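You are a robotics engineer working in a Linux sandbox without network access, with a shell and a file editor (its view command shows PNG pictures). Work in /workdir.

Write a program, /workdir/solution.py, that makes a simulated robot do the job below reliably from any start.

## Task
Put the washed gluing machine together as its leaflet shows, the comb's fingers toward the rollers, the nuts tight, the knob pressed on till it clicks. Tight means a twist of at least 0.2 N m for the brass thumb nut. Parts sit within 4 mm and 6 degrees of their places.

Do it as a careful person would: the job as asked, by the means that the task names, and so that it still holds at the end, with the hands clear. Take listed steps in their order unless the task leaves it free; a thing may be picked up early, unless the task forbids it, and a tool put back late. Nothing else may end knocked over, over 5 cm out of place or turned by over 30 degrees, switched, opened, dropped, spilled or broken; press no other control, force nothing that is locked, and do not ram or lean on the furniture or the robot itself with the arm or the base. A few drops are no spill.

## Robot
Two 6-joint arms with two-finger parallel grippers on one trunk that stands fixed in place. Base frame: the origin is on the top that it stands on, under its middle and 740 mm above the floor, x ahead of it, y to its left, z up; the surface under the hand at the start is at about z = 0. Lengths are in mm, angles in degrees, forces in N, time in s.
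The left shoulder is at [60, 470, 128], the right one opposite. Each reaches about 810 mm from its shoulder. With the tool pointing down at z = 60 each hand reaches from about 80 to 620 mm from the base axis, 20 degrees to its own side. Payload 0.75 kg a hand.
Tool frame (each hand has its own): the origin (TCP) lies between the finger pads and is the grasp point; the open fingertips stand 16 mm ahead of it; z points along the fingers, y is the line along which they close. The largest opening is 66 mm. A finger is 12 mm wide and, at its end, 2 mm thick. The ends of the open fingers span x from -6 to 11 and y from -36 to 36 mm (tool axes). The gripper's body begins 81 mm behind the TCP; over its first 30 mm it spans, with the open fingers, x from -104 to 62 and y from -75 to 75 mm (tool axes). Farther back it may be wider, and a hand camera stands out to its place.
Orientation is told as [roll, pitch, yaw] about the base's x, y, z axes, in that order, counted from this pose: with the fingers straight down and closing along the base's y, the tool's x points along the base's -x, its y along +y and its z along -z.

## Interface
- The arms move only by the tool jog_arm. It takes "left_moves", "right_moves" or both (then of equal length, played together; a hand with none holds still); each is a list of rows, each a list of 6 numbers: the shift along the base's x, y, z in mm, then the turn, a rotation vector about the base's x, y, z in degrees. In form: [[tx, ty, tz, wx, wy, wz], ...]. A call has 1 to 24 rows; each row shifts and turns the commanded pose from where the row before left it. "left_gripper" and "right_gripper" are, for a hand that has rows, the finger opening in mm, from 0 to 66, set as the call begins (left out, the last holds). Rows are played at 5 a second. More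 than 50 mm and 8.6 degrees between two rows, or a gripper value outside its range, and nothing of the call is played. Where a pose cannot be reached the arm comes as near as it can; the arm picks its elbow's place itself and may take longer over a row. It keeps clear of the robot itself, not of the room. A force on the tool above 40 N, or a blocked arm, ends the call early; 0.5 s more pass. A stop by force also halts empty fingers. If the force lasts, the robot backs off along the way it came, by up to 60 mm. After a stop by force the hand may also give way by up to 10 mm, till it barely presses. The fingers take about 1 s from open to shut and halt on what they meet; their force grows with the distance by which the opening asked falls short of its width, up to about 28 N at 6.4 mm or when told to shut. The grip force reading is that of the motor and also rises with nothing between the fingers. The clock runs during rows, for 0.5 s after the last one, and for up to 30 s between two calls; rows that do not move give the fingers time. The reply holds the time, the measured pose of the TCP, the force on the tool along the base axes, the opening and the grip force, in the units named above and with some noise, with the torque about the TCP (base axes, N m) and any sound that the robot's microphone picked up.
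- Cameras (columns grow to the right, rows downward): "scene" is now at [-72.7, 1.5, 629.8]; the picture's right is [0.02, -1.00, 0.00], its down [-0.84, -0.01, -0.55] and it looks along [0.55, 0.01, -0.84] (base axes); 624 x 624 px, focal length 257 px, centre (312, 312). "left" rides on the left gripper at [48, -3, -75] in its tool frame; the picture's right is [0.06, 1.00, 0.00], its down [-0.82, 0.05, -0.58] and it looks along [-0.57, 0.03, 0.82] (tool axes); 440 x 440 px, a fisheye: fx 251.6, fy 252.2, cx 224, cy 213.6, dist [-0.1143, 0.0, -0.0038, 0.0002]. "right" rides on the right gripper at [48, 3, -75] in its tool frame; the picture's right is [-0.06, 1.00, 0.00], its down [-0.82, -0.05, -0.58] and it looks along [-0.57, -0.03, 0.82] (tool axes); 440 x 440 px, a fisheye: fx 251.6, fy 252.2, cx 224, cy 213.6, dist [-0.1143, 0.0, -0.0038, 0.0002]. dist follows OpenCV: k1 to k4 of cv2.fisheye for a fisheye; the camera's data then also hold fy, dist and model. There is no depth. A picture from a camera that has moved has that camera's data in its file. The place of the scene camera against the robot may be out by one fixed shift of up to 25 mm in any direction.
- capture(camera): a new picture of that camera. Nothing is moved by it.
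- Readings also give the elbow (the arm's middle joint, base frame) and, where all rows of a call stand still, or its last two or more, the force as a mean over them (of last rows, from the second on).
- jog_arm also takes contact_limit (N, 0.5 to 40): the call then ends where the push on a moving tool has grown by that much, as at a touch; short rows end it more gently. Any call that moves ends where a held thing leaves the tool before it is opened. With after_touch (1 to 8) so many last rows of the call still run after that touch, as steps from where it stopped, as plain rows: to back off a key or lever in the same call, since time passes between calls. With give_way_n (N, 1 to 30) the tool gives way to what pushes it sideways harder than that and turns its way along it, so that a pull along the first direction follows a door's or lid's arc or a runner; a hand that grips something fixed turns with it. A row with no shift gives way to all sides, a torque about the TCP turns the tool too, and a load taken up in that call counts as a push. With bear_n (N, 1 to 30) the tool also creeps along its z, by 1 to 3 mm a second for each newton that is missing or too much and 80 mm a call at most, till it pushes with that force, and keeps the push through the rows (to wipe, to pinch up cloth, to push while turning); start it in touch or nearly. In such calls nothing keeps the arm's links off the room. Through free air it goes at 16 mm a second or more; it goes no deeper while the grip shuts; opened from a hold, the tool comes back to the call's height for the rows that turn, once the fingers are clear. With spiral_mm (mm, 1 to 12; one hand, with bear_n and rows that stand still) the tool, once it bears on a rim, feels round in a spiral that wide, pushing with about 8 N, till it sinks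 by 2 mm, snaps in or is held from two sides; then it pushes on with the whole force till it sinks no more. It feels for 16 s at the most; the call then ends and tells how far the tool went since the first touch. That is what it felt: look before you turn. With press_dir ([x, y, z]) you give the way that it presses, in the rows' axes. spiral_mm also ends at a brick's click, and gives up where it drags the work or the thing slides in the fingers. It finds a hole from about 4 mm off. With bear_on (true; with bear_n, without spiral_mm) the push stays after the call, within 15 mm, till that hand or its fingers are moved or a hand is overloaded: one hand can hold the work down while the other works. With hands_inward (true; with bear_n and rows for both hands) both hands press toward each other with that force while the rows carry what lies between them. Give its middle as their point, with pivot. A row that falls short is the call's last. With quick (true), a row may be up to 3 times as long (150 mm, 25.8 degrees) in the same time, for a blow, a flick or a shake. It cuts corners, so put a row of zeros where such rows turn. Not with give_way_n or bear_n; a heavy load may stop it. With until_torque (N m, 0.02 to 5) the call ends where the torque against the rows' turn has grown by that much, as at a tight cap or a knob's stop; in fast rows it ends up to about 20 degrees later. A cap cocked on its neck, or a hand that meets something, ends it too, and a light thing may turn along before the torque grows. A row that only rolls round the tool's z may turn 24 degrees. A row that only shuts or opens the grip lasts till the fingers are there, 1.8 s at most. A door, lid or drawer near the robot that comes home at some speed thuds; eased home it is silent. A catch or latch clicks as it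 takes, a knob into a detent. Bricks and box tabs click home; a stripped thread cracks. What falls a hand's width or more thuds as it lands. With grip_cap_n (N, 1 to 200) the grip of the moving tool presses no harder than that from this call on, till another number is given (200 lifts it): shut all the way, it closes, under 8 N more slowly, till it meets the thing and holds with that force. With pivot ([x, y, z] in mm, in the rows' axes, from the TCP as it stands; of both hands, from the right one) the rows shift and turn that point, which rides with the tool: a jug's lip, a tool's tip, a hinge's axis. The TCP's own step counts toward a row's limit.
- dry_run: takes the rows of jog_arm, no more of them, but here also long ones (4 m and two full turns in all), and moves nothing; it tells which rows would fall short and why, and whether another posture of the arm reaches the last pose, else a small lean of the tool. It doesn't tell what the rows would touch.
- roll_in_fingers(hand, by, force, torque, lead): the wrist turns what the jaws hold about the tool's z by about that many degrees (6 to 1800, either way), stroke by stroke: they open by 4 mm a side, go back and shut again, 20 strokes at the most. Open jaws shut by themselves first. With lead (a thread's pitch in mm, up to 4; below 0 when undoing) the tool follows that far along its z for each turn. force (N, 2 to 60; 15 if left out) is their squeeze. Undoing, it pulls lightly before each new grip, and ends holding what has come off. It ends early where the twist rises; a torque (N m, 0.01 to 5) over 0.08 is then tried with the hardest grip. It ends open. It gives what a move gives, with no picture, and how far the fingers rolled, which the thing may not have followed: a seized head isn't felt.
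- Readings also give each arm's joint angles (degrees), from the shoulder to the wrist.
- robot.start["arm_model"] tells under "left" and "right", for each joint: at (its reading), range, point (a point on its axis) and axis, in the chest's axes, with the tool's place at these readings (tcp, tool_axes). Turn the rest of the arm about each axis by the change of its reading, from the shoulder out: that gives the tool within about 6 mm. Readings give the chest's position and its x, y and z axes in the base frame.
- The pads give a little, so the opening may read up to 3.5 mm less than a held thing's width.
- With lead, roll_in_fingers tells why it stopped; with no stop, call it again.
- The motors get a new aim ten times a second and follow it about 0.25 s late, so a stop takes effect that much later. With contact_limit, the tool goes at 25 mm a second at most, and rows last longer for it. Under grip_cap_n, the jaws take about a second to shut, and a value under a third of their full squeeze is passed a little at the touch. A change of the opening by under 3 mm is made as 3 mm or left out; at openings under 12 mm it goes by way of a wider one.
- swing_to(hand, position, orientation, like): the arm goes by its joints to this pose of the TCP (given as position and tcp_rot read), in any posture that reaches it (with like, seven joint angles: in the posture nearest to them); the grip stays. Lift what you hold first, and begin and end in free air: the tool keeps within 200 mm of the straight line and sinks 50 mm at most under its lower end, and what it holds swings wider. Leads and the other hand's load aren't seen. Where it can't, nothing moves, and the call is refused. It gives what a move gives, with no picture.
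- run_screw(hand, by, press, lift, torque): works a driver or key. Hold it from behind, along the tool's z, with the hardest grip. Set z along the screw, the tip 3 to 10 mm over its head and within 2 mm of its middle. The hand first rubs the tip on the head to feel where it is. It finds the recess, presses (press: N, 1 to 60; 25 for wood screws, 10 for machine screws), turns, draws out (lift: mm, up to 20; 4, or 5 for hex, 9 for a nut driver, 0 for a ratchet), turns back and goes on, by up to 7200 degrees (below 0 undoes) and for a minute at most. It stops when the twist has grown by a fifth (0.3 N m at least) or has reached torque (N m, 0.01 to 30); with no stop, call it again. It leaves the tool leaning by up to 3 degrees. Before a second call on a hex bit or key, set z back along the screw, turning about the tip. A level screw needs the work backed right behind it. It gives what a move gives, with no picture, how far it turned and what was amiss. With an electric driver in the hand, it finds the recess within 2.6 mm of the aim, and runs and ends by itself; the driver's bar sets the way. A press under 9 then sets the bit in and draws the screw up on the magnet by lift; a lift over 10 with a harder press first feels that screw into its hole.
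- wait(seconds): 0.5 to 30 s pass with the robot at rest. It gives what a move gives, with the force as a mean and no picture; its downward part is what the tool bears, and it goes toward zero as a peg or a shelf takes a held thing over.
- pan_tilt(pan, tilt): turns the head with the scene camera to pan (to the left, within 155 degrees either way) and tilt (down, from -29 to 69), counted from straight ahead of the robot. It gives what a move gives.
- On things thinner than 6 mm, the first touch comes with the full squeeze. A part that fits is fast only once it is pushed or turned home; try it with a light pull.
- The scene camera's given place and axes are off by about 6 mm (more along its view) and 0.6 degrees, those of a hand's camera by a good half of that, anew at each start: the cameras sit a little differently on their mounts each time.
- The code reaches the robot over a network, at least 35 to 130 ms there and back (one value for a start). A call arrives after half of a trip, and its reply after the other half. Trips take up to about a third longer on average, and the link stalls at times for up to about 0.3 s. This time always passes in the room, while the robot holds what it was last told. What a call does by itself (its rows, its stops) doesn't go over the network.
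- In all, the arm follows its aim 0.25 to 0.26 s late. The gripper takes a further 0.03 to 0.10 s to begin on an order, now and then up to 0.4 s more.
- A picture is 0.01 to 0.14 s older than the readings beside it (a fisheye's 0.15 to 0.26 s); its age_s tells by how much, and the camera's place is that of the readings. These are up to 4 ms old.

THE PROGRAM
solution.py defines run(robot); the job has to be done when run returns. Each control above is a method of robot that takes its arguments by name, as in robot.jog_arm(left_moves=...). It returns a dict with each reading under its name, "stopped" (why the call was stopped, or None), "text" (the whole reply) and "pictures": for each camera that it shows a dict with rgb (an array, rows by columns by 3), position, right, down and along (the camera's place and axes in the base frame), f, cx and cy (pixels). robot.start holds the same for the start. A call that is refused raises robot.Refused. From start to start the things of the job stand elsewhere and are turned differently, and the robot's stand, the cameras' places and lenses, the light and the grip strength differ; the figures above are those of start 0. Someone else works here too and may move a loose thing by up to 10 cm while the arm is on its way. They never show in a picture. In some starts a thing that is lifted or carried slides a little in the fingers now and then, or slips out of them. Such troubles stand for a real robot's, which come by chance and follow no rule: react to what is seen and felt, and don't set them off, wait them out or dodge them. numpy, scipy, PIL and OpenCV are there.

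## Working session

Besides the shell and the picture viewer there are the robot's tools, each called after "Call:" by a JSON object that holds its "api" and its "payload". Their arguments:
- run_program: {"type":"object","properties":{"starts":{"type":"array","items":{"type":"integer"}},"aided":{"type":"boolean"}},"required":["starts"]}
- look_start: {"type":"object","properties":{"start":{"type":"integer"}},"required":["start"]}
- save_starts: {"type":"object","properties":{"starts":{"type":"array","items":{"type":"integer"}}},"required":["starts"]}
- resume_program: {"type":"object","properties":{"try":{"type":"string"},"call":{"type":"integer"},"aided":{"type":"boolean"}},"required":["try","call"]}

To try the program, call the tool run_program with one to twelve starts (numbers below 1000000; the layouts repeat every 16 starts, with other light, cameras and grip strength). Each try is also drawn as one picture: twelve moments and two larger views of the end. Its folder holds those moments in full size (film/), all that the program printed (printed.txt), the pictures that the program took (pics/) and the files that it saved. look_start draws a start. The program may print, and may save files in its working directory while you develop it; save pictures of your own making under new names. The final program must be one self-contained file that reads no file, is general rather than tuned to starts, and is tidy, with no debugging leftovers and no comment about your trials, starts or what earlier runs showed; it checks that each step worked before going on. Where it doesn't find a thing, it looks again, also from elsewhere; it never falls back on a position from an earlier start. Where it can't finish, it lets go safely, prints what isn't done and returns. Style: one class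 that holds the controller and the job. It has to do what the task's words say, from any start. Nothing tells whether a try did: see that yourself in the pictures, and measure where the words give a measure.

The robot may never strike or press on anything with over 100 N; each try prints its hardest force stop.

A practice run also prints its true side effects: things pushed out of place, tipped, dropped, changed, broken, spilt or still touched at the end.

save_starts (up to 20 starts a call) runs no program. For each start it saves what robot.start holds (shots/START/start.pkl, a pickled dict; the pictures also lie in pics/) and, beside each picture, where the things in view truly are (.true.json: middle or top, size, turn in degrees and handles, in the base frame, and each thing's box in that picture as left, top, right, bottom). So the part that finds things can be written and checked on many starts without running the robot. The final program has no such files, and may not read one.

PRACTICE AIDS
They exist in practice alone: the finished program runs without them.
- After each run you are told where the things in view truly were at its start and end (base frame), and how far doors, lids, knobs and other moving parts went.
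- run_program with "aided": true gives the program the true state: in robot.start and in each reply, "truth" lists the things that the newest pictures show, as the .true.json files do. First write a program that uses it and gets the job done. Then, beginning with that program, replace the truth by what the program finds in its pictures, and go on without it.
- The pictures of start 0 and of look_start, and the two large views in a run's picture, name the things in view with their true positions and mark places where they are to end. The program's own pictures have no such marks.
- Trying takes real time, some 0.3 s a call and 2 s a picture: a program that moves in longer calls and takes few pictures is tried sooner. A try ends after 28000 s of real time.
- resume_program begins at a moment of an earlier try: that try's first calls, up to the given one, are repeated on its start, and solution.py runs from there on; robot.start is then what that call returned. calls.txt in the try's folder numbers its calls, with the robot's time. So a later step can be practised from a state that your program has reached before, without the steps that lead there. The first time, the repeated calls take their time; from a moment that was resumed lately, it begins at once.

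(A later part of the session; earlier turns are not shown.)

View /tmp/a.png

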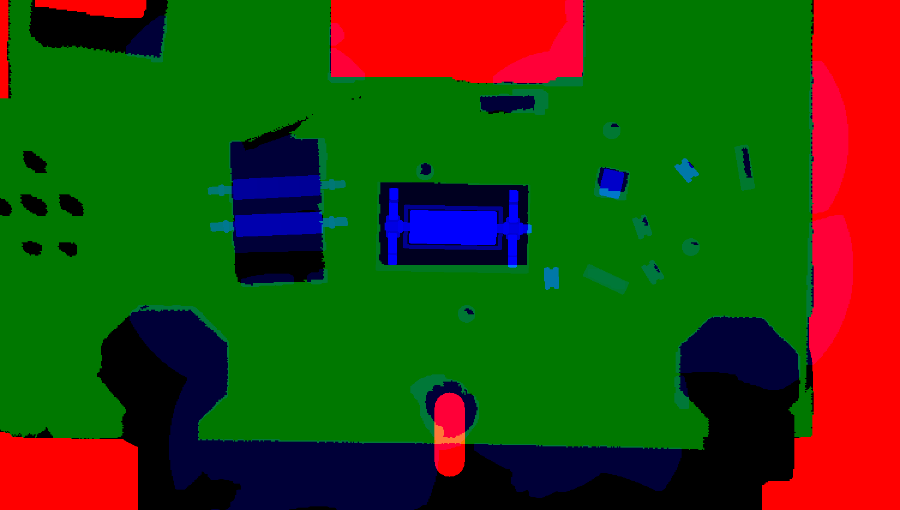

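```bash
cd /workdir; wc -l src/*.py dev/*.py | tail -60; cat dev/build.sh; cat src/10_geometry.py
```

```text
     9 dev/e_end.py
    15 dev/e_id.py
    31 dev/e_ins.py
     5 dev/e_job.py
     7 dev/e_k4.py
    18 dev/e_knob.py
    15 dev/e_knob2.py
    13 dev/e_knob3.py
    20 dev/e_nut.py
    21 dev/e_nut2.py
    13 dev/e_nut3.py
     9 dev/e_survey.py
     5 dev/e_truth.py
   130 dev/eng.py
    55 dev/fit_finger.py
    23 dev/fit_frame.py
    41 dev/fit_kin.py
    19 dev/fit_knob.py
    42 dev/fit_parts.py
    55 dev/fit_parts2.py
    22 dev/fit_parts3.py
    11 dev/fit_stiff.py
    86 dev/harness.py
    23 dev/init_frame.py
    36 dev/kin.py
    30 dev/lib.py
    13 dev/mont.py
    18 dev/t1.py
    11 dev/t2.py
     9 dev/t3.py
     5 dev/t_31.py
    10 dev/t_bore.py
     6 dev/t_c.py
    30 dev/t_col.py
    15 dev/t_det.py
    14 dev/t_det2.py
    10 dev/t_frame.py
    18 dev/t_held.py
    29 dev/t_id.py
     4 dev/t_id2.py
    19 dev/t_id3.py
    34 dev/t_id4.py
    17 dev/t_knob.py
     5 dev/t_lab.py
    25 dev/t_light.py
    14 dev/t_nutr.py
     8 dev/t_pics.py
    15 dev/t_plan.py
    13 dev/t_plan2.py
     7 dev/t_plan3.py
    11 dev/t_plan4.py
    16 dev/t_plank.py
    13 dev/t_s11.py
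    11 dev/t_seat.py
    24 dev/t_way.py
    16 dev/t_way2.py
    12 dev/t_way3.py
    14 dev/truth.py
    12 dev/v.py
  5046 total
#!/bin/bash
# build.sh exp.py : solution.py = sources + dev harness + experiment ; no argument: the final program
cd /workdir
if [ -z "$1" ]; then cat src/[0-9]*.py | grep -vE '^\s*self\.note\(|#dev$' > solution.py; else cat src/[0-9]*.py dev/harness.py dev/$1 > solution.py; fi
python -c "import ast;ast.parse(open('solution.py').read())"; wc -l solution.py
"""Put the gluing machine together with two soft arms and their cameras.

Lengths are in mm and angles in degrees.  Poses are 4 x 4 matrices; "world" is the robot's base
frame, "machine" has its origin on the table under the middle slots, x to the rear, y to the left.
"""
import contextlib
import functools
import itertools
import math
from types import SimpleNamespace as Record

import cv2
import numpy as np
from scipy.spatial.transform import Rotation

AXES = np.eye(3)
Setback = RuntimeError  # a step did not go as planned and has to be taken up again


# ---------------------------------------------------------------------------------- poses

def rigid(rotation, at=(0, 0, 0)):
    matrix = np.eye(4)
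    matrix[:3, :3], matrix[:3, 3] = rotation, at
    return matrix


def spin(axis, angle):
    """Rotation matrix about the x (0), y (1) or z (2) axis."""
    c, s = math.cos(math.radians(angle)), math.sin(math.radians(angle))
    return np.array((((1, 0, 0), (0, c, -s), (0, s, c)), ((c, 0, s), (0, 1, 0), (-s, 0, c)),
                     ((c, -s, 0), (s, c, 0), (0, 0, 1)))[axis])


def pose(x=0, y=0, z=0, roll=0, pitch=0, yaw=0):
    return rigid(spin(2, yaw) @ spin(1, pitch) @ spin(0, roll), (x, y, z))


def inverse(matrix):
    return rigid(matrix[:3, :3].T, -matrix[:3, 3] @ matrix[:3, :3])


def carry(matrix, points):
    return points @ matrix[:3, :3].T + matrix[:3, 3]


def twist(step):
    """The pose made of a shift and a rotation vector."""
    return rigid(Rotation.from_rotvec(step[3:], degrees=True).as_matrix(), step[:3])


def between(first, second):
    """Shift and rotation vector, in the outer axes, that lead from one pose to another."""
    turn = Rotation.from_matrix(second[:3, :3] @ first[:3, :3].T).as_rotvec(degrees=True)
    return np.r_[second[:3, 3] - first[:3, 3], turn]


def moved(matrix, step):
    """The pose shifted, and turned about its own origin, in the outer axes."""
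    return rigid(twist(step)[:3, :3] @ matrix[:3, :3], matrix[:3, 3] + step[:3])


def lifted(matrix, height):
    return rigid(matrix[:3, :3], matrix[:3, 3] + (0, 0, height))


def norm(vector):
    return np.linalg.norm(vector, axis=-1)


def unit(vector):
    return vector / norm(vector)[..., None]


def spread(sigmas, rotation=AXES):
    """Covariance of a small pose change whose deviations are given along the rotation's axes."""
    both = np.kron(np.eye(2), rotation)
    return both @ np.diag(np.square(sigmas)) @ both.T


# ---------------------------------------------------------------------------------- the arms

SHOULDERS = {"left": np.array((60., 470, 128)), "right": np.array((60., -470, 128))}
UPPER_ARM, FOREARM, HAND = 305.94, 300.0, 199.8
JOINT_RANGE = np.array(((-135, -62, 14, -100, 14, -168), (135, 78, 150, 100, 121, 168)))
AIM_RANGE = JOINT_RANGE + np.array(((-5,), (5,)))
FRICTION = np.array((0.28, 0.55, 0.42, 0.12, 0.15, 0.28))  # how far each joint trails its aim
SOFTNESS = np.array((0.72, 0.22, 0.22, 0.75, 0.5, 0.6))  # and how far it gives, per N m
TIP = np.array((3.9, 0, 15.2))  # middle of the fingertips, tool axes
DOWN = pose(pitch=180)


def limbs(hand, q):
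    """Elbow, wrist and tool pose at these joint angles."""
    upper = spin(2, q[0]) @ spin(1, q[1])
    fore = upper @ spin(1, q[2])
    elbow = SHOULDERS[hand] + UPPER_ARM * upper[:, 2]
    wrist = elbow + FOREARM * fore[:, 2]
    rotation = fore @ spin(2, q[3]) @ spin(1, q[4]) @ spin(2, q[5])
    return elbow, wrist, rigid(rotation, wrist + HAND * rotation[:, 2])


def forward(hand, q):
    return limbs(hand, q)[2]


def joints(hand, tool):
    """Elbow-up joint angles for a tool pose; out of reach, those of the stretched arm."""
    x, y, z = tool[:3, 3] - HAND * tool[:3, 2] - SHOULDERS[hand]
    cosine = (x * x + y * y + z * z - UPPER_ARM ** 2 - FOREARM ** 2) / (2 * UPPER_ARM * FOREARM)
    bend = math.acos(min(max(cosine, -1), 1))
    lean = math.atan2(math.hypot(x, y), z) - math.atan2(
        FOREARM * math.sin(bend), UPPER_ARM + FOREARM * math.cos(bend))
    arm = np.degrees((math.atan2(y, x), lean, bend))
    m = (spin(2, arm[0]) @ spin(1, arm[1] + arm[2])).T @ tool[:3, :3]
    return np.r_[arm, np.degrees((math.atan2(m[1, 2], m[0, 2]), math.acos(min(m[2, 2], 1)),
                                  math.atan2(m[2, 1], -m[2, 0])))]


def giving(hand, q, point, force):
    """How far beyond these joint angles the aims must lie for a point of the tool to push with a force."""
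    levers = [carry(forward(hand, q + step), point) - carry(forward(hand, q), point) for step in 0.01 * np.eye(6)]
    return SOFTNESS * (np.array(levers) @ force) / math.radians(0.01) / 1000


def in_range(q):
    return bool(np.all((q > JOINT_RANGE[0]) & (q < JOINT_RANGE[1])))


def flexed(q, errors):
    """True joint angles from the motors' readings: offsets plus give under the hand's weight."""
    a, b, c, d = np.radians((q[1], q[1] + q[2], q[3], q[4]))
    weight = (0, math.sin(a) + math.sin(b), math.sin(b), -math.sin(b) * math.sin(c) * math.sin(d),
              math.sin(b) * math.cos(c) * math.cos(d) + math.cos(b) * math.sin(d), 0)
    return q + errors[:6] + errors[6:12] * weight


def finger_section(z, gap):
    """Corners of one finger's cross-section at this z of the tool."""
    back = TIP[2] - z
    near = np.interp(back, (0, 59, 67), (8.7, 20.5, 31.5))
    inner, outer = gap / 2 + 0.1 * back, gap / 2 + min(2.1 + 0.44 * back, 28)
    far = max(-1 - 0.366 * back, -28)
    return np.array(((far, inner, z), (near, inner, z), (near, outer, z), (far, outer, z)))


def grid(*spans, step):
    """Points on the surface of a box."""
    ticks = [np.linspace(a, b, int((b - a) / step) + 2) for a, b in spans]
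    points = np.stack(np.meshgrid(*ticks), -1).reshape(-1, len(spans))
    return points[(np.abs(points[..., None] - np.array(spans)) < 1e-6).any((1, 2))]


HAND_BODY = np.vstack([grid(*box, step=7) for box in (
    ((-24, 26), (-76, 76), (-116, -74)), ((-105, -56), (-23, 23), (-138, -96)),
    ((33, 63), (-14, 14), (-98, -66)))] + [grid((-40, 40), (-35, 35), (-235, -116), step=14)])


@functools.lru_cache(None)
def hand_points(gap):
    """Points all over the gripper, in tool axes."""
    points = [HAND_BODY]
    for z in np.r_[TIP[2] + 0.5, 13:-12:-4, -12:-82:-7]:
        (x0, y0, _), _, (x1, y1, _), _ = finger_section(z, gap)
        ring = grid((x0, x1), (y0, y1), step=3.5 if z > -12 else 6)
        points += [np.c_[ring * (1, side), np.full(len(ring), z)] for side in (1, -1)]
    return np.vstack(points)


# ---------------------------------------------------------------------------------- shapes

def across(axis):
    return [a for a in range(3) if a != axis]


def circle(rod, level, count):
    """Points and tangents on a rod's rim; a rod is (axis, a, b, low, high, radius)."""
    axis, a, b, _, _, radius = rod
    u, v = AXES[across(axis)]
    turn = (np.arange(count)[:, None] + 0.5) * 2 * np.pi / count
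    return ((a + radius * np.cos(turn)) * u + (b + radius * np.sin(turn)) * v + level * AXES[axis],
            np.cos(turn) * v - np.sin(turn) * u)


def line(start, end, step):
    count = max(round(norm(end - start) / step), 1)
    return (start + np.outer((np.arange(count) + 0.5) / count, end - start),
            np.tile(unit(end - start), (count, 1)))


def inside(shape, points):
    def within(rod):
        axis, a, b, low, high, radius = rod
        return ((norm(points[:, across(axis)] - (a, b)) < radius)
                & (points[:, axis] > low) & (points[:, axis] < high))

    solid = ((points[:, None] > shape.boxes[..., 0])
             & (points[:, None] < shape.boxes[..., 1])).all(2).any(1)
    for rod in shape.rods:
        solid |= within(rod)
    for rod in shape.holes:
        solid &= ~within(rod)
    return solid


def make_shape(boxes=(), rods=(), holes=(), lines=(), step=1.5):
    """A solid of boxes and rods less bored holes, with its sharp edges and its convex pieces."""
    def ordered(rod):
        return (*rod[:3], *sorted(rod[3:5]), rod[5])

    def chunks(low, high):
        ticks = np.linspace(low, high, int((high - low) / 45) + 2)
        return list(zip(ticks, ticks[1:]))

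    shape = Record(boxes=np.sort(np.reshape(boxes, (-1, 3, 2)).astype(float)), step=step, pieces=[],
                   rods=[ordered(rod) for rod in rods], holes=[ordered(rod) for rod in holes])
    edges = [line(np.array(a, float), np.array(b, float), step) for a, b in lines]
    for box in shape.boxes:
        corners = np.array(list(itertools.product(*box)))
        edges += [line(a, b, step) for a, b in itertools.combinations(corners, 2)
                  if np.count_nonzero(a != b) == 1]
        shape.pieces += [np.array(list(itertools.product(*spans)))
                         for spans in itertools.product(*(chunks(*span) for span in box))]
    for rod in shape.rods + shape.holes:
        edges += [circle(rod, end, max(round(6.3 * rod[5] / step), 8)) for end in rod[3:5]]
    for rod in shape.rods:
        shape.pieces += [np.vstack([circle(rod, end, 16)[0] for end in ends])
                         for ends in chunks(*rod[3:5])]
    points, tangents = map(np.vstack, zip(*edges))
    u = unit(np.cross(tangents, (0.53, 0.31, 0.79)))
    v = np.cross(tangents, u)
    filled = sum(inside(shape, points + 0.25 * (math.cos(t) * u + math.sin(t) * v)).astype(int)
                 for t in np.arange(16) * np.pi / 8)
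    sharp = (filled % 16 > 0) & (np.abs(filled - 8) > 1)
    shape.points, shape.tangents = points[sharp], tangents[sharp]
    return shape


def outline(shape, eye):
    """Edge points and tangents of a shape, with the rods' contours as seen from the eye."""
    edges = [(shape.points, shape.tangents)]
    for axis, a, b, low, high, radius in shape.rods:
        u, v = AXES[across(axis)]
        da, db = eye @ u - a, eye @ v - b
        for side in (1, -1):
            turn = math.atan2(db, da) + side * math.acos(min(radius / math.hypot(da, db), 1))
            foot = (a + radius * math.cos(turn)) * u + (b + radius * math.sin(turn)) * v
            edges.append(line(foot + low * AXES[axis], foot + high * AXES[axis], shape.step))
    return map(np.vstack, zip(*edges))


def hidden(shape, eye, points, shrink=0.15):
    """Which points the shape hides from the eye."""
    ray = points - eye
    ray[np.abs(ray) < 1e-9] = 1e-9
    mask = np.zeros(len(points), bool)
    for box in shape.boxes:
        near, far = (box[:, 0] + shrink - eye) / ray, (box[:, 1] - shrink - eye) / ray
        enter, leave = np.minimum(near, far).max(1), np.maximum(near, far).min(1)
        mask |= (enter < leave) & (enter < 1) & (leave > 0)
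    for axis, a, b, low, high, radius in shape.rods:
        flat, offset = ray[:, across(axis)], eye[across(axis)] - (a, b)
        square, mixed = (flat * flat).sum(1), flat @ offset
        root = np.sqrt(np.maximum(mixed ** 2 - square * (offset @ offset - (radius - shrink) ** 2), 0))
        near, far = (np.array([[low + shrink], [high - shrink]]) - eye[axis]) / ray[:, axis]
        enter = np.maximum((-mixed - root) / square, np.minimum(near, far))
        leave = np.minimum((root - mixed) / square, np.maximum(near, far))
        mask |= (enter < leave) & (enter < 1) & (leave > 0)
    return mask
```

```bash
cd /workdir; cat src/20_models.py
```

```text
# ---------------------------------------------------------------------------------- the machine

SIDES = (1, -1)
PLATE = ((-62, -49.6, 74), (-49.6, -42.4, 56), (-42.4, -34, 74), (-34, -12.6, 111),
         (-12.6, 12.6, 36), (12.6, 34, 111), (34, 37.4, 74), (37.4, 46.6, 48),
         (46.6, 62, 74))  # a side plate's columns: from x, to x, top
FRAME = make_shape(
    [(-72, 72, -125, 125, 0, 8)]
    + [(a, b, 95 * side, 105 * side, 8, top) for side in SIDES for a, b, top in PLATE],
    [(2, x, 100 * side, 111, 133.5, 3) for side in SIDES for x in (-25, 25)], step=2.5)


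def make_kind(name, colour, count, shape, plan, rests, grips, flips=(), axis=None, play=(1.5, 1, 1),
              trim=None, stands=None, falls=()):
    """A sort of part.  Its own axes are those of the machine when it is in place.

    The plan is its rough width and length from above.  A rest is its height, roll and pitch as it is
    laid out, and the play is how far these may be off; the stands are the rests in which it may be
    set down, and the falls those in which it may land.  A grip is the point between the fingertips,
    the direction in which they close, and the width.  Flips, and turns about the axis, leave the
    part as it was.  The trim is the colour of its thin pieces, and how far along it they reach.
    """
    turns = [np.eye(4)]
    if axis is not None:
        turns = [rigid(spin(axis, angle)) for angle in range(0, 360, 15)]
    for flip in flips:
        turns += [rigid(spin(flip, 180)) @ turn for turn in turns]
    coats = [(colour, shape.pieces)]
    if trim:
        thin = [np.sort(np.ptp(piece, axis=0))[1] < 17 and np.abs(piece[:, 1]).max() < trim[1]
                for piece in shape.pieces]
        coats = [(tint, [piece for piece, flag in zip(shape.pieces, thin) if flag == wanted])
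                 for tint, wanted in ((colour, False), (trim[0], True))]
    rests, stands, falls = ([pose(0, 0, *rest) for rest in group] for group in (rests, stands or rests, falls))
    return Record(name=name, coats=coats, count=count, shape=shape, plan=plan, grips=grips, holds=None,
                  rests=rests, stands=stands, falls=falls, play=play, axis=axis, turns=turns,
                  cloud=np.unique(np.vstack(shape.pieces + [shape.points[::4]]).round(1), axis=0))


def block(half, grooves):
    """A bearing or a spacer: a core between two flanges, grooved for the shafts."""
    return make_shape(
        [(-12, 12, -5.85, 5.85, -half, half)] + [(-16, 16, 5.85 * s, 9.5 * s, -half, half) for s in SIDES],
        holes=[(1, 0, half * end, -9.5, 9.5, 5.6) for end in grooves],
        lines=[((5.6 * s, -9.5, half * end), (5.6 * s, 9.5, half * end)) for s in SIDES for end in grooves])


def roller(body, shaft, collars, right_end=-112):
    return make_shape(rods=[(1, 0, 0, -70, 70, body), (1, 0, 0, right_end, -70, shaft), (1, 0, 0, 70, 112, shaft)]
                      + [(1, 0, 0, *collar) for collar in collars], step=2)


X, Y, Z = AXES
BEARING = make_kind(
    "bearing", "yellow", 4, block(8, (1,)), (28, 22), [(8, 0, 0), (8, 180, 0)],
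    [((0, 0, 0), Y, 19), ((0, 0, -2.6), Y, 19), ((0, 0, 0), X, 32)], (2,),
    stands=[(8, 0, 0), (8, 180, 0), (16, 0, 90)], falls=[(16, 0, 90), (9.5, 90, 0)])
SPACER = make_kind(
    "spacer", "pale", 2, block(21, SIDES), (30, 24), [(21, 0, 0)], [((0, 0, 9), Y, 19), ((0, 0, 9), X, 32)],
    (0, 2), falls=[(16, 0, 90), (9.5, 90, 0)])
CAP = make_kind(
    "cap bar", "black", 2,
    make_shape([(-35, 35, -9, 9, -6, 6)], holes=[(2, 25 * s, 0, -6, 6, 4) for s in SIDES]),
    (70, 18), [(6, 0, 0)], [((0, 0, -1), Y, 18), ((0, 0, 0), Z, 12)], (0, 2),
    stands=[(6, 0, 0), (11, 40, 0)], falls=[(9, 90, 0)])
NUT = make_kind(
    "nut", "yellow", 4,
    make_shape(rods=[(2, 0, 0, -3.5, 6.5, 12.45), (2, 0, 0, -6.5, -3.5, 7)], holes=[(2, 0, 0, -6.5, 6.5, 3.6)]),
    (24, 24), [(6.5, 0, 0)], [((0, 0, -2.5), Y, 25.5)], axis=2)
PAN = make_kind(
    "pan", "pale", 1,
    make_shape([(-34, 34, -80, 80, -14, -12)] + [(32 * s, 34 * s, -80, 80, -12, 14) for s in SIDES]
               + [(-32, 32, 78 * s, 80 * s, -12, 14) for s in SIDES], step=2.5),
    (70, 160), [(14, 0, 0)], [((33, 0, 0), X, 2)], (2,))
BRASS = make_kind(
    "brass roller", "yellow", 1, roller(26, 5, ((86, 90, 8.2), (-90, -86, 8.2), (-114, -112, 8.2)), -128),
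    (52, 140), [(38, 0, 0)], [((0, 0, -3), X, 52)], axis=1, play=(5, 2, 1), trim=("shaft", 200),
    stands=[(26, 0, 0)], falls=[(26, 0, 0)])
RUBBER = make_kind(
    "rubber roller", "black", 1, roller(16, 5, ((86, 90, 8.2), (-90, -86, 8.2))),
    (32, 140), [(28, 0, 0)], [((0, 0, -3), X, 32)], (2,), axis=1, play=(5, 2, 1), trim=("shaft", 200),
    stands=[(16, 0, 0)], falls=[(16, 0, 0)])
STEEL = make_kind(
    "steel roller", "mirror", 1, roller(15, 4, ((90.3, 94.2, 7.3), (-94.2, -90.3, 7.3))),
    (30, 140), [(27, 0, 0)], [((0, 0, -3), X, 30)], (2,), axis=1, play=(5, 2, 1), trim=("shaft", 200),
    stands=[(15, 0, 0)], falls=[(15, 0, 0)])
COMB = make_kind(
    "comb", "mirror", 1,
    make_shape([(-2.65, 2.65, -111, 111, -11, 11)] + [(-6.3, 6.3, 90.2 * s, 93.5 * s, -11, 11) for s in SIDES]
               + [(2.65, 25, y - 3, y + 3, 1, 3) for y in (-54, -27, 27, 54)], step=2),
    (5, 222), [(13, 0, 0), (24, 0, 0), (10, 0, -90), (18, 0, 50), (18, 0, 130)],
    [((0, 0, -2), X, 5.3), ((10, 0, 2), Y, 60)], play=(6, 3, 10), trim=("blade", 80),
    stands=[(11, 0, 0), (6.3, 0, -90)])
KNOB = make_kind(
    "knob", "black", 1, make_shape(rods=[(1, 0, 0, -14, 14, 20.5)], holes=[(1, 0, 0, 0, 14, 6.2)]),
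    (40, 28), [(31, 0, 0)], [((0, 0, -3), X, 41)], axis=1, play=(3, 3, 1),
    stands=[(20.5, 0, 0)], falls=[(20.5, 0, 0), (14, 90, 0)])
KINDS = (BRASS, RUBBER, STEEL, PAN, COMB, KNOB, CAP, SPACER, BEARING, NUT)


def make_step(kind, seat, gates, back=Z, nudge=(0, 0, 0), drop=0, room=0, lean=(0, 57), slack=3, rub=False):
    """A part and its seat in the machine.

    It goes in against 'back' and may catch at the gates, so far short of its seat; there it may be
    rubbed in.  Once in, it is nudged by so much.  Where the hand has no room at the seat it is let go
    'drop' short of it, give or take the slack; the hand's pose is planned 'room' above it, leaning by
    an angle in the span 'lean'.
    """
    hover = max(gates[0] + 25, 155 - seat[2, 3]) if back[2] else gates[0] + 20
    return Record(kind=kind, seat=seat, gate=gates[0], gates=gates, back=back, hover=hover, rub=rub,
                  nudge=np.array(nudge), drop=drop, room=room, lean=lean, slack=slack)


TIGHT = 0.2  # N m, for a nut
STROKE = 160  # the wrist turns a nut from so far on one side to so far on the other
NUT_PAD = TIP - (3, 0, 0)  # a nut has to be held near the tool's axis
STEPS = (  # in the leaflet's order
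    [make_step(BEARING, pose(0, 100 * s, 44), [75], nudge=(0, 4 * s, 0), drop=6, room=8, slack=4.5) for s in SIDES]
    + [make_step(PAN, pose(0, 0, 22), [10], drop=3, room=4, slack=6),
       make_step(BRASS, pose(0, 0, 52), [8.2], rub=True),
       make_step(COMB, pose(-46, 0, 67), [18]),
       make_step(STEEL, pose(42, 0, 52), [29.3], drop=11, room=27, slack=5, rub=True)]
    + [make_step(SPACER, pose(0, 100 * s, 73), [59], nudge=(0, 4 * s, 0)) for s in SIDES]
    + [make_step(RUBBER, pose(0, 0, 94), [8.2], rub=True)]
    + [make_step(BEARING, pose(0, 100 * s, 102, roll=180), [17]) for s in SIDES]
    + [make_step(CAP, pose(0, 100 * s, 117), [22.5, 10], rub=True) for s in SIDES]
    + [make_step(NUT, pose(x, 100 * s, 129.5), [11.5], lean=(0, 3)) for s in SIDES for x in (25, -25)]
    + [make_step(KNOB, pose(0, -127, 52), [15], back=-Y, lean=(25, 57))])
```

```bash
cd /workdir; cat src/60_handle.py | head -420
```

```text
    # ------------------------------------------------------------------ taking and leaving parts

    def refit(self, view, kind, place):
        """The exact pose of a part that should lie here."""
        fit = fit_edges(view, kind.shape, place, rest_doubt(kind, place, 3, 4), self.standing())
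        self.note('refit', fit.score, between(place, fit.pose))
        if fit.score < 0.4:
            raise Setback(f"the {kind.name} does not lie where it was seen")
        return nearest(kind, fit.pose, place)

    def forget(self, kind, point):
        self.loose = [part for part in self.loose if part.kind is not kind or norm(part.pose[:3, 3] - point) > 20]

    def give_up_on(self, part):
        """Drop a sighting that led nowhere, so that the part is looked for anew."""
        self.focus = part.pose[:3, 3]
        self.failures.append(self.focus)
        self.forget(part.kind, self.focus)

    def grab(self, arm, kind, place, grasp):
        """With the open hand near a part, close in on it by sight, grip it and lift it."""
        goal = place @ inverse(grasp)
        self.glide(arm, backed(goal, 20))
        for _ in range(3):
            self.line_up(arm, backed(goal, 16), TIP, -goal[:3, 2], 0.9)
            place = self.refit(self.look(arm), kind, place)
            goal = place @ inverse(grasp)
            if norm(np.cross(carry(goal, TIP) - carry(self.tool(arm), TIP), goal[:3, 2])) < 1.4:
                break
        for least in (0, 1.5):
            depth = between(self.tool(arm), goal)[:3] @ goal[:3, 2]
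            if depth > least:
                self.shift(arm, depth * goal[:3, 2])
        found = inverse(self.tool(arm)) @ place
        self.note('miss', between(found, grasp))
        self.fingers(arm, 0)
        self.note('gap', self.gap(arm), self.reading[arm.hand + '_grasp_force'])
        if not arm.width - 4.5 < self.gap(arm) < arm.width + 2:
            raise Setback(f"the fingers did not close on the {kind.name}")
        self.forget(kind, place[:3, 3])
        arm.held, arm.grasp = kind, pose(found[0, 3] - grasp[0, 3], 0, found[2, 3] - grasp[2, 3]) @ grasp
        self.shift(arm, 60 * Z, 8)
        if not self.watch(arm):
            raise Setback(f"the {kind.name} is not seen in the fingers")
        return place

    def take(self, part, plan):
        """Pick a part up as planned, after a close look at where it lies now."""
        kind, planned = part.kind, plan.pick @ plan.hold.grasp
        arm = next(arm for arm in self.arms if arm.hand == plan.hand)
        self.worker, self.focus, arm.width, arm.origin = arm, part.pose[:3, 3], plan.hold.width, planned
        try:
            self.travel(arm, backed(plan.pick, 50), min(arm.width + plan.spare, 66))
            view = self.look(arm)
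            places = [nearest(kind, fit.pose @ pose(yaw=yaw), planned) for fit in self.scan(view, self.focus, 70)
                      if fit.kind is kind for yaw in (0, 180 * (kind is KNOB))]
            self.note('scan', [between(planned, p) for p in places[::2]])
            place = next((place for place in places if gap_between(kind, planned, place) < 16), planned)
            arm.origin = self.grab(arm, kind, self.refit(view, kind, place), plan.hold.grasp)
        except Setback:
            plan.hold.cost += 2
            self.give_up_on(part)
            raise
        return arm

    def watch(self, arm):
        """Look, and find how the part sits in the fingers.  Gives whether it is seen there."""
        view = self.look(arm)
        before = arm.grasp  #dev
        arm.grasp, fit = fit_held(view, arm.held, arm.grasp, arm.width, self.standing())
        self.note('hold %.2f %d' % (fit.score, fit.length), between(before, arm.grasp), 'frame %.2f %d' % (view.fit.score, view.fit.length))
        return fit.score > 0.35

    def carried(self, arm):
        return self.tool(arm) @ arm.grasp

    def let_go(self, arm, spare=6, height=45, aside=0):
        """Open the fingers a little and draw them off upward; wider still, lest they drag a light part up."""
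        self.fingers(arm, arm.width + spare)
        arm.held, arm.released = None, self.carried(arm)
        self.shift(arm, 6 * Z + aside)
        self.shift(arm, (height - 6) * Z, 8, gap=arm.width + max(spare, 14 * (arm.width < 28)))

    def set_down(self, arm, place):
        """Leave the part on the table, to be taken anew."""
        kind = arm.held
        self.travel(arm, lifted(place, 45) @ inverse(arm.grasp))
        self.watch(arm)
        self.glide(arm, lifted(place, 12) @ inverse(arm.grasp))
        self.shift(arm, Z * (place[2, 3] - self.carried(arm)[2, 3] - 3), 3)
        self.note('set', between(place, self.carried(arm)))
        self.focus = np.r_[self.carried(arm)[:2, 3], place[2, 3]]
        self.let_go(arm)
        self.loose.append(Record(kind=kind, pose=rigid(place[:3, :3], self.focus), quality=1.1, shown=1, scale=1))
        self.scan(self.look(arm), self.focus, 70)

    def candidates(self, kind):
        """The most trustworthy sightings of a kind, as many as there are such parts still to fit."""
        def distrust(part):
            return 0.3 * sum(norm(part.pose[:3, 3] - point) < 20 for point in self.failures) - part.quality

        left = kind.count - sum(step.kind is kind for step in self.fitted)
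        return sorted((part for part in self.loose if part.kind is kind), key=distrust)[:left]

    def choose(self, kind, goal):
        """The part of a kind that is best brought to a goal, and the plan for its first move."""
        parts = self.candidates(kind)
        for spare in (12, 6):
            starts = [make_site(kind, part.pose, spare, self.terrain(part)) for part in parts]
            for planner, enough in ((plan_move, DETOUR + 10), (plan_route, np.inf)):
                plans = [planner(start, goal) for start in starts]
                for part, plan in sorted(zip(parts, plans), key=lambda pair: pair[1].cost):
                    if plan.cost < enough:
                        plan.spare = spare
                        return part, plan
        for part in parts:
            self.give_up_on(part)
        raise Setback(f"no {kind.name} is seen within reach")

    def fetch(self, step):
        """Get the part for a step into a hand in a hold that suits its seat.  Gives the arm and the seat."""
        kind = step.kind
        for _ in range(5):
            if kind is KNOB:
                self.find_bore()
            heights = (np.array((step.gate + 10, step.hover)) - step.room) * step.back[2]
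            goal = make_site(kind, lifted(self.machine() @ step.seat, step.room), 5, self.terrain(), step.lean, heights)
            part, plan = self.choose(kind, goal)
            self.note('PLAN', kind.name, plan.hand, plan.cost, plan.end is goal, part.pose[:3, 3], 'tool z', plan.pick[:3, 2], 'x', plan.pick[:3, 0])
            arm = self.take(part, plan)
            if plan.end is goal:
                return arm, nearest(kind, step.seat, inverse(self.machine()) @ plan.place)
            self.set_down(arm, plan.place)
        raise Setback(f"the {kind.name} cannot be got into a good hold")

    # ------------------------------------------------------------------ putting parts in

    def shortfall(self, arm, step, seat):
        """By how much the part's highest corner stands off its place."""
        place = inverse(self.machine()) @ self.carried(arm)
        cloud = step.kind.cloud
        return ((carry(place, cloud) - carry(nearest(step.kind, seat, place), cloud)) @ step.back).max()

    def over(self, arm, step, seat, height, offset=0):
        """The tool's pose with the part this far short of its seat."""
        return self.machine() @ moved(seat, np.r_[height * step.back + offset, 0, 0, 0]) @ inverse(arm.grasp)

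    def approach(self, arm, step, seat):
        """Carry the part to a little short of its gate."""
        self.focus = (self.machine() @ seat)[:3, 3]
        self.travel(arm, self.over(arm, step, seat, step.hover))
        self.watch(arm)
        self.glide(arm, self.over(arm, step, seat, step.gate + 9))
        self.watch(arm)

    def peck(self, arm, step, seat, offset, first):
        """Line the part up just short of its gates and try it.  Gives whether it passed, and the way back."""
        cloud = step.kind.cloud @ seat[:3, :3].T
        foot = carry(arm.grasp, cloud[:, 2].min() * seat[2, :3])
        self.line_up(arm, self.over(arm, step, seat, step.gate + 4.5, offset), foot, Z, first=first)
        way = np.zeros(3)
        for gate in step.gates:
            goal = self.over(arm, step, seat, max(gate - 8, -3))
            stroke = (carry(goal, foot) - carry(self.tool(arm), foot)) * Z
            self.shift(arm, stroke, 3.5)
            way -= stroke
            for rubbed in (False, True):
                self.watch(arm)
                self.note('PECK', rubbed, offset, between(self.machine() @ seat, self.carried(arm)), 'short', self.shortfall(arm, step, seat) - gate, self.reading[arm.hand + '_contact_force'])
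                if self.shortfall(arm, step, seat) < max(gate - 4, step.slack + 1):
                    break
                if rubbed or not step.rub:
                    return False, way
                self.rub(arm)
        return True, way

    def rub(self, arm):
        """Work the hand to and fro, so that a part that has caught on an edge slides off it."""
        out = unit((self.tool(arm)[:3, 3] - SHOULDERS[arm.hand]) * (1, 1, 0))
        self.trace(arm, np.outer((3, 6, 7, 4, 1, -2, -5, -7, -7, -4, -1, 2, 5, 6, 3, 0), out)
                   + np.outer((2, 4, 5, 5, 5, 4, 2, 0, -2, -4, -5, -5, -4, -2, 0, 0), np.cross(Z, out)))

    def insert(self, arm, step, seat):
        """Get the part past its gates, by trying it at spots round where it is seen to go."""
        way = None
        for k in range(14):
            offset = 0.55 * math.sqrt(max(k - 1, 0)) * spin(2, 137.5 * k) @ Y
            passed, way = self.peck(arm, step, seat, offset, way)
            if passed:
                return
        raise Setback(f"the {step.kind.name} does not go in")

    def lower(self, arm, step, seat):
        """Bring the part home from its gate."""
        for attempt in range(4):
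            short = self.shortfall(arm, step, seat) - step.drop
            if short < step.slack + min(attempt, 2):
                return
            if attempt < 2:
                self.shift(arm, -Z * (short + (0 if step.drop else 2)), 6)
            elif attempt == 2:
                self.rub(arm)
            self.watch(arm)
            self.note('LOW', between(self.machine() @ seat, self.carried(arm)), 'short', self.shortfall(arm, step, seat), self.reading[arm.hand + '_contact_force'])
        raise Setback(f"the {step.kind.name} does not go home")

    def put_in(self, step):
        """Fetch a part and leave it in its seat."""
        arm, seat = self.fetch(step)
        self.approach(arm, step, seat)
        self.insert(arm, step, seat)
        self.lower(arm, step, seat)
        if step.nudge.any():
            self.shift(arm, step.nudge)
        self.fitted.append(step)
        self.let_go(arm, aside=-0.7 * step.nudge)

    def inspect(self, step):
        """See, from up to three sides, that the last part sits in its place; if not, take it out again."""
        arm, found = self.worker, None
        stances = [None] * (max(step.kind.plan) < 100) + [(210, 0, -15), (170, 60, -25), (170, -60, -25)]
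        for stance in stances[:3]:
            view = self.look_at(arm, (self.machine() @ step.seat)[:3, 3], *stance) if stance else self.look(arm)
            place = self.machine() @ step.seat
            if view and (seen := fit_seated(view, step, place, self.standing()[:-1])) is not None:
                found, miss = nearest(step.kind, seen, arm.released), between(place, seen)
                self.note('CHECK', miss)
                if norm(miss[:2]) < 3.5 and abs(miss[2]) < 4.5 and norm(miss[3:]) < 5:
                    return
        self.fitted.pop()
        if found is None:
            self.fallen.add(step.kind.name)
            raise Setback(f"the {step.kind.name} is not seen in its place")
        try:
            self.travel(arm, backed(found @ inverse(arm.grasp), 50), min(arm.width + 8, 66))
            self.grab(arm, step.kind, self.refit(self.look(arm), step.kind, found), arm.grasp)
        finally:
            self.fitted += [step] * (arm.held is None)
        raise Setback(f"the {step.kind.name} sat badly")

    # ------------------------------------------------------------------ the nuts

    def wrist_twist(self, arm):
        """The torque that the last joint works against, clockwise from above."""
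        return -forward(arm.hand, self.motors(arm))[:3, 2] @ self.reading[arm.hand + "_moment"]

    def stroke(self, arm):
        """Turn a nut on quickly, as far as the wrist goes.  Gives whether it turned freely."""
        self.roll(arm, STROKE, until_torque=0.15, halts=("torque", "left the tool"))
        return not self.reading["stopped"]

    def draw_up(self, arm, enough):
        """Turn a nut on in small steps.  Gives the highest twist that lasted for two of them."""
        twists, peak = [self.wrist_twist(arm)], 0
        while arm.aim[5] < STROKE + 8 and len(twists) < 16 and peak < enough:
            self.roll(arm, arm.aim[5] + 5, halts=("left the tool",))
            twists.append(self.wrist_twist(arm))
            peak = max(peak, np.mean(twists[-2:]))
        self.note('TWIST', enough, np.array(twists))
        return peak

    def start_nut(self, step):
        """Fetch a nut, put it on its stud and turn it into the thread."""
        arm, seat = self.fetch(step)
        self.approach(arm, step, seat)
        self.insert(arm, step, seat)
        arm.held = None
        self.fitted.append(step)
        self.stroke(arm)
        self.let_go(arm, 16, 18)

    def regrip(self, arm, step):
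        """Turn the wrist back above a nut, and take it anew, well clear of the cap bar."""
        def grip():
            upright = (pose(yaw=heading_of(self.tool(arm))) @ DOWN)[:3, :3]
            return rigid(upright, (self.machine() @ step.seat)[:3, 3] + 0.5 * Z - upright @ NUT_PAD)

        if gap_between(NUT, self.tool(arm), lifted(grip(), 18)) > 18:
            self.travel(arm, lifted(grip(), 50), arm.width + 16)
            self.look(arm)
            self.glide(arm, lifted(grip(), 20))
        self.roll(arm, -STROKE)
        self.look(arm)
        goal = grip()
        self.line_up(arm, lifted(goal, 8), NUT_PAD, Z, 1)
        self.shift(arm, Z * (goal[2, 3] - self.tool(arm)[2, 3]))
        self.fingers(arm, 0)
        if self.gap(arm) < 12:
            self.fitted.pop()
        if not arm.width - 4.5 < self.gap(arm) < arm.width + 2:
            raise Setback("the nut is not on its stud")

    def tighten(self, step):
        """Run a nut down in quick strokes until it resists, then draw it up slowly, measuring the twist."""
        arm, idle, twists = self.worker, [0.1], [0]
        for _ in range(18):
            self.regrip(arm, step)
            if twists[-1] < TIGHT / 2 and self.stroke(arm):
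                idle.append(self.wrist_twist(arm))
            else:
                friction = np.median(idle)
                self.note('IDLE', len(idle), friction)
                twists.append(self.draw_up(arm, friction + 1.45 * TIGHT) - friction)
            self.let_go(arm, 16, 18)
            if max(twists) > max(1.55 - 0.15 * sum(np.array(twists) > TIGHT), 1.05) * TIGHT:
                return self.shift(arm, 30 * Z, 8)
        raise Setback("the nut does not come tight")

    # ------------------------------------------------------------------ the knob

    def find_bore(self):
        """Look at an end of the knob, whose outline doesn't tell which of them has the bore."""
        for part in self.candidates(KNOB):
            self.focus = part.pose[:3, 3]
            for arm, side in itertools.product(self.by_distance(self.focus), SIDES):
                view = self.look_at(arm, self.focus, 150, heading_of(part.pose) + 90 * side, -20)
                fits = [fit for fit in self.scan(view, self.focus, 70) if fit.kind is KNOB] if view else []
                if view and not fits:
                    break
                if fits and (end := bored_end(view, fits[0].pose)):
                    fits[0].pose = fits[0].pose @ pose(yaw=90 - 90 * end)
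                    self.loose = [other for other in self.loose if other.kind is not KNOB] + fits[:1]
                    self.note('BORE', end, fits[0].pose[:3, 1])
                    return
            self.give_up_on(part)
        raise Setback("the knob's bore is not seen")

    def start_knob(self, step):
        """Fetch the knob, set it against the shaft's end and feel round for the bore."""
        arm, seat = self.fetch(step)
        self.approach(arm, step, seat)
        self.clicked = False
        for k in range(5):
            offset = spin(1, 90 * k) @ Z * 1.5 * (k > 0)
            self.line_up(arm, self.over(arm, step, seat, step.gate + 3, offset), carry(arm.grasp, 14 * Y), step.back)
            self.play(arm, [arm.aim] * 3, halts=("",), bear_n=12, spiral_mm=4, press_dir=(-step.back).tolist())
            self.anchor(arm)
            self.watch(arm)
            miss = between(self.machine() @ seat, self.carried(arm))[:3]
            self.note('FEEL', miss)
            if miss @ step.back < step.gate - 5 and norm(np.cross(miss, step.back)) < 4:
                self.fitted.append(step)
                return self.let_go(arm)
            self.shift(arm, step.back * (step.gate + 12 - miss @ step.back))
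            self.watch(arm)
        raise Setback("the knob does not go on the shaft")

    def press_home(self, step):
        """Push on the knob's face with the shut fingertips, harder and harder until it clicks."""
        if self.clicked:
            return
        corner, face = np.array((8.7, 0, TIP[2])), (self.machine() @ step.seat)[:3, 3] + 14 * step.back
        site, options = Record(terrain=self.terrain(), heights=(0, 0), twist=200), []
        for arm, lean, yaw in itertools.product(self.arms, (60, 50, 40, 30), (0, 15, -15)):
            turn = (pose(roll=lean, yaw=yaw) @ pose(yaw=-90) @ DOWN)[:3, :3]
            tool = rigid(turn, face + 14 * step.back - turn @ corner)
            options.append((stance_cost(arm.hand, tool, 0, site) - 1.1 * lean_cost(tool) + abs(yaw) / 5, arm, tool))
        cost, arm, tool = min(options, key=lambda option: option[0])
        if cost == np.inf:
            raise Setback("there is no room to press the knob")
        self.note('PRESS', arm.hand, tool[:3, 2], cost)
        self.travel(arm, moved(tool, np.r_[15 * step.back, 0, 0, 0]), 20)
        self.look(arm)
        self.fingers(arm, 0)
        self.line_up(arm, tool, corner, step.back, 1)
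        self.shift(arm, -17 * step.back, 4)
        touch = arm.aim
        for force in (8, 14, 19, 24, 28, 32):
            aim = touch + giving(arm.hand, self.motors(arm), corner, -force * step.back)
            self.play(arm, list(np.linspace(arm.aim, aim, 5)[1:]) + [aim] * 2)
            self.note('push', force, self.reading[arm.hand + '_contact_force'], carry(self.tool(arm), corner) - face, self.clicked)
            if self.clicked:
                break
        self.play(arm, list(np.linspace(arm.aim, touch, 8)[1:]))
        self.shift(arm, 30 * step.back, 8)
        if not self.clicked:
            raise Setback("the knob does not click")

    # ------------------------------------------------------------------ the job

    def missing(self):
        return [kind for kind in KINDS if sum(part.kind is kind for part in self.loose + self.fitted) < kind.count]

    def search(self, kind):
        """Look for a part that is missing: where the work was, round that place, then all over the table."""
        for k in range(7):
            if kind not in self.missing():
                return
            point = (self.focus + spin(2, 150 * k) @ X * (110 * (k > 0))) * (1, 1, 0)
            for arm in self.by_distance(point):
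                if view := self.look_at(arm, point, 260, 40 * (k % 3 - 1) * (k > 0)):
                    self.scan(view, point, 160)
                    break
        self.fallen.add(kind.name)
        self.survey(240, 60 * len(self.failures) % 180 - 60, self.missing())

    def free_hands(self):
        """After a setback: put back what a hand still holds, and draw the hands off the work."""
        for arm in self.arms:
            if arm.held:
                if arm.held is KNOB:
                    self.shift(arm, -20 * Y)
                lowest = carry(self.carried(arm), arm.held.cloud)[:, 2].min()
                self.shift(arm, Z * np.clip(150 - lowest, 0, 150), 10)
                self.watch(arm)
                self.set_down(arm, arm.origin)
            elif not arm.parked:
                self.fingers(arm, np.clip(self.gap(arm) + 6, arm.width + 6, 66))
                self.shift(arm, -30 * self.tool(arm)[:3, 2], 8)

    def persist(self, action, kind=None):
        """Try an action until it works, clearing up and looking again after a setback.  Gives whether it did."""
        for attempt in range(6):
            try:
                if attempt:
                    self.free_hands()
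                if attempt and kind:
                    self.search(kind)
                action()
```

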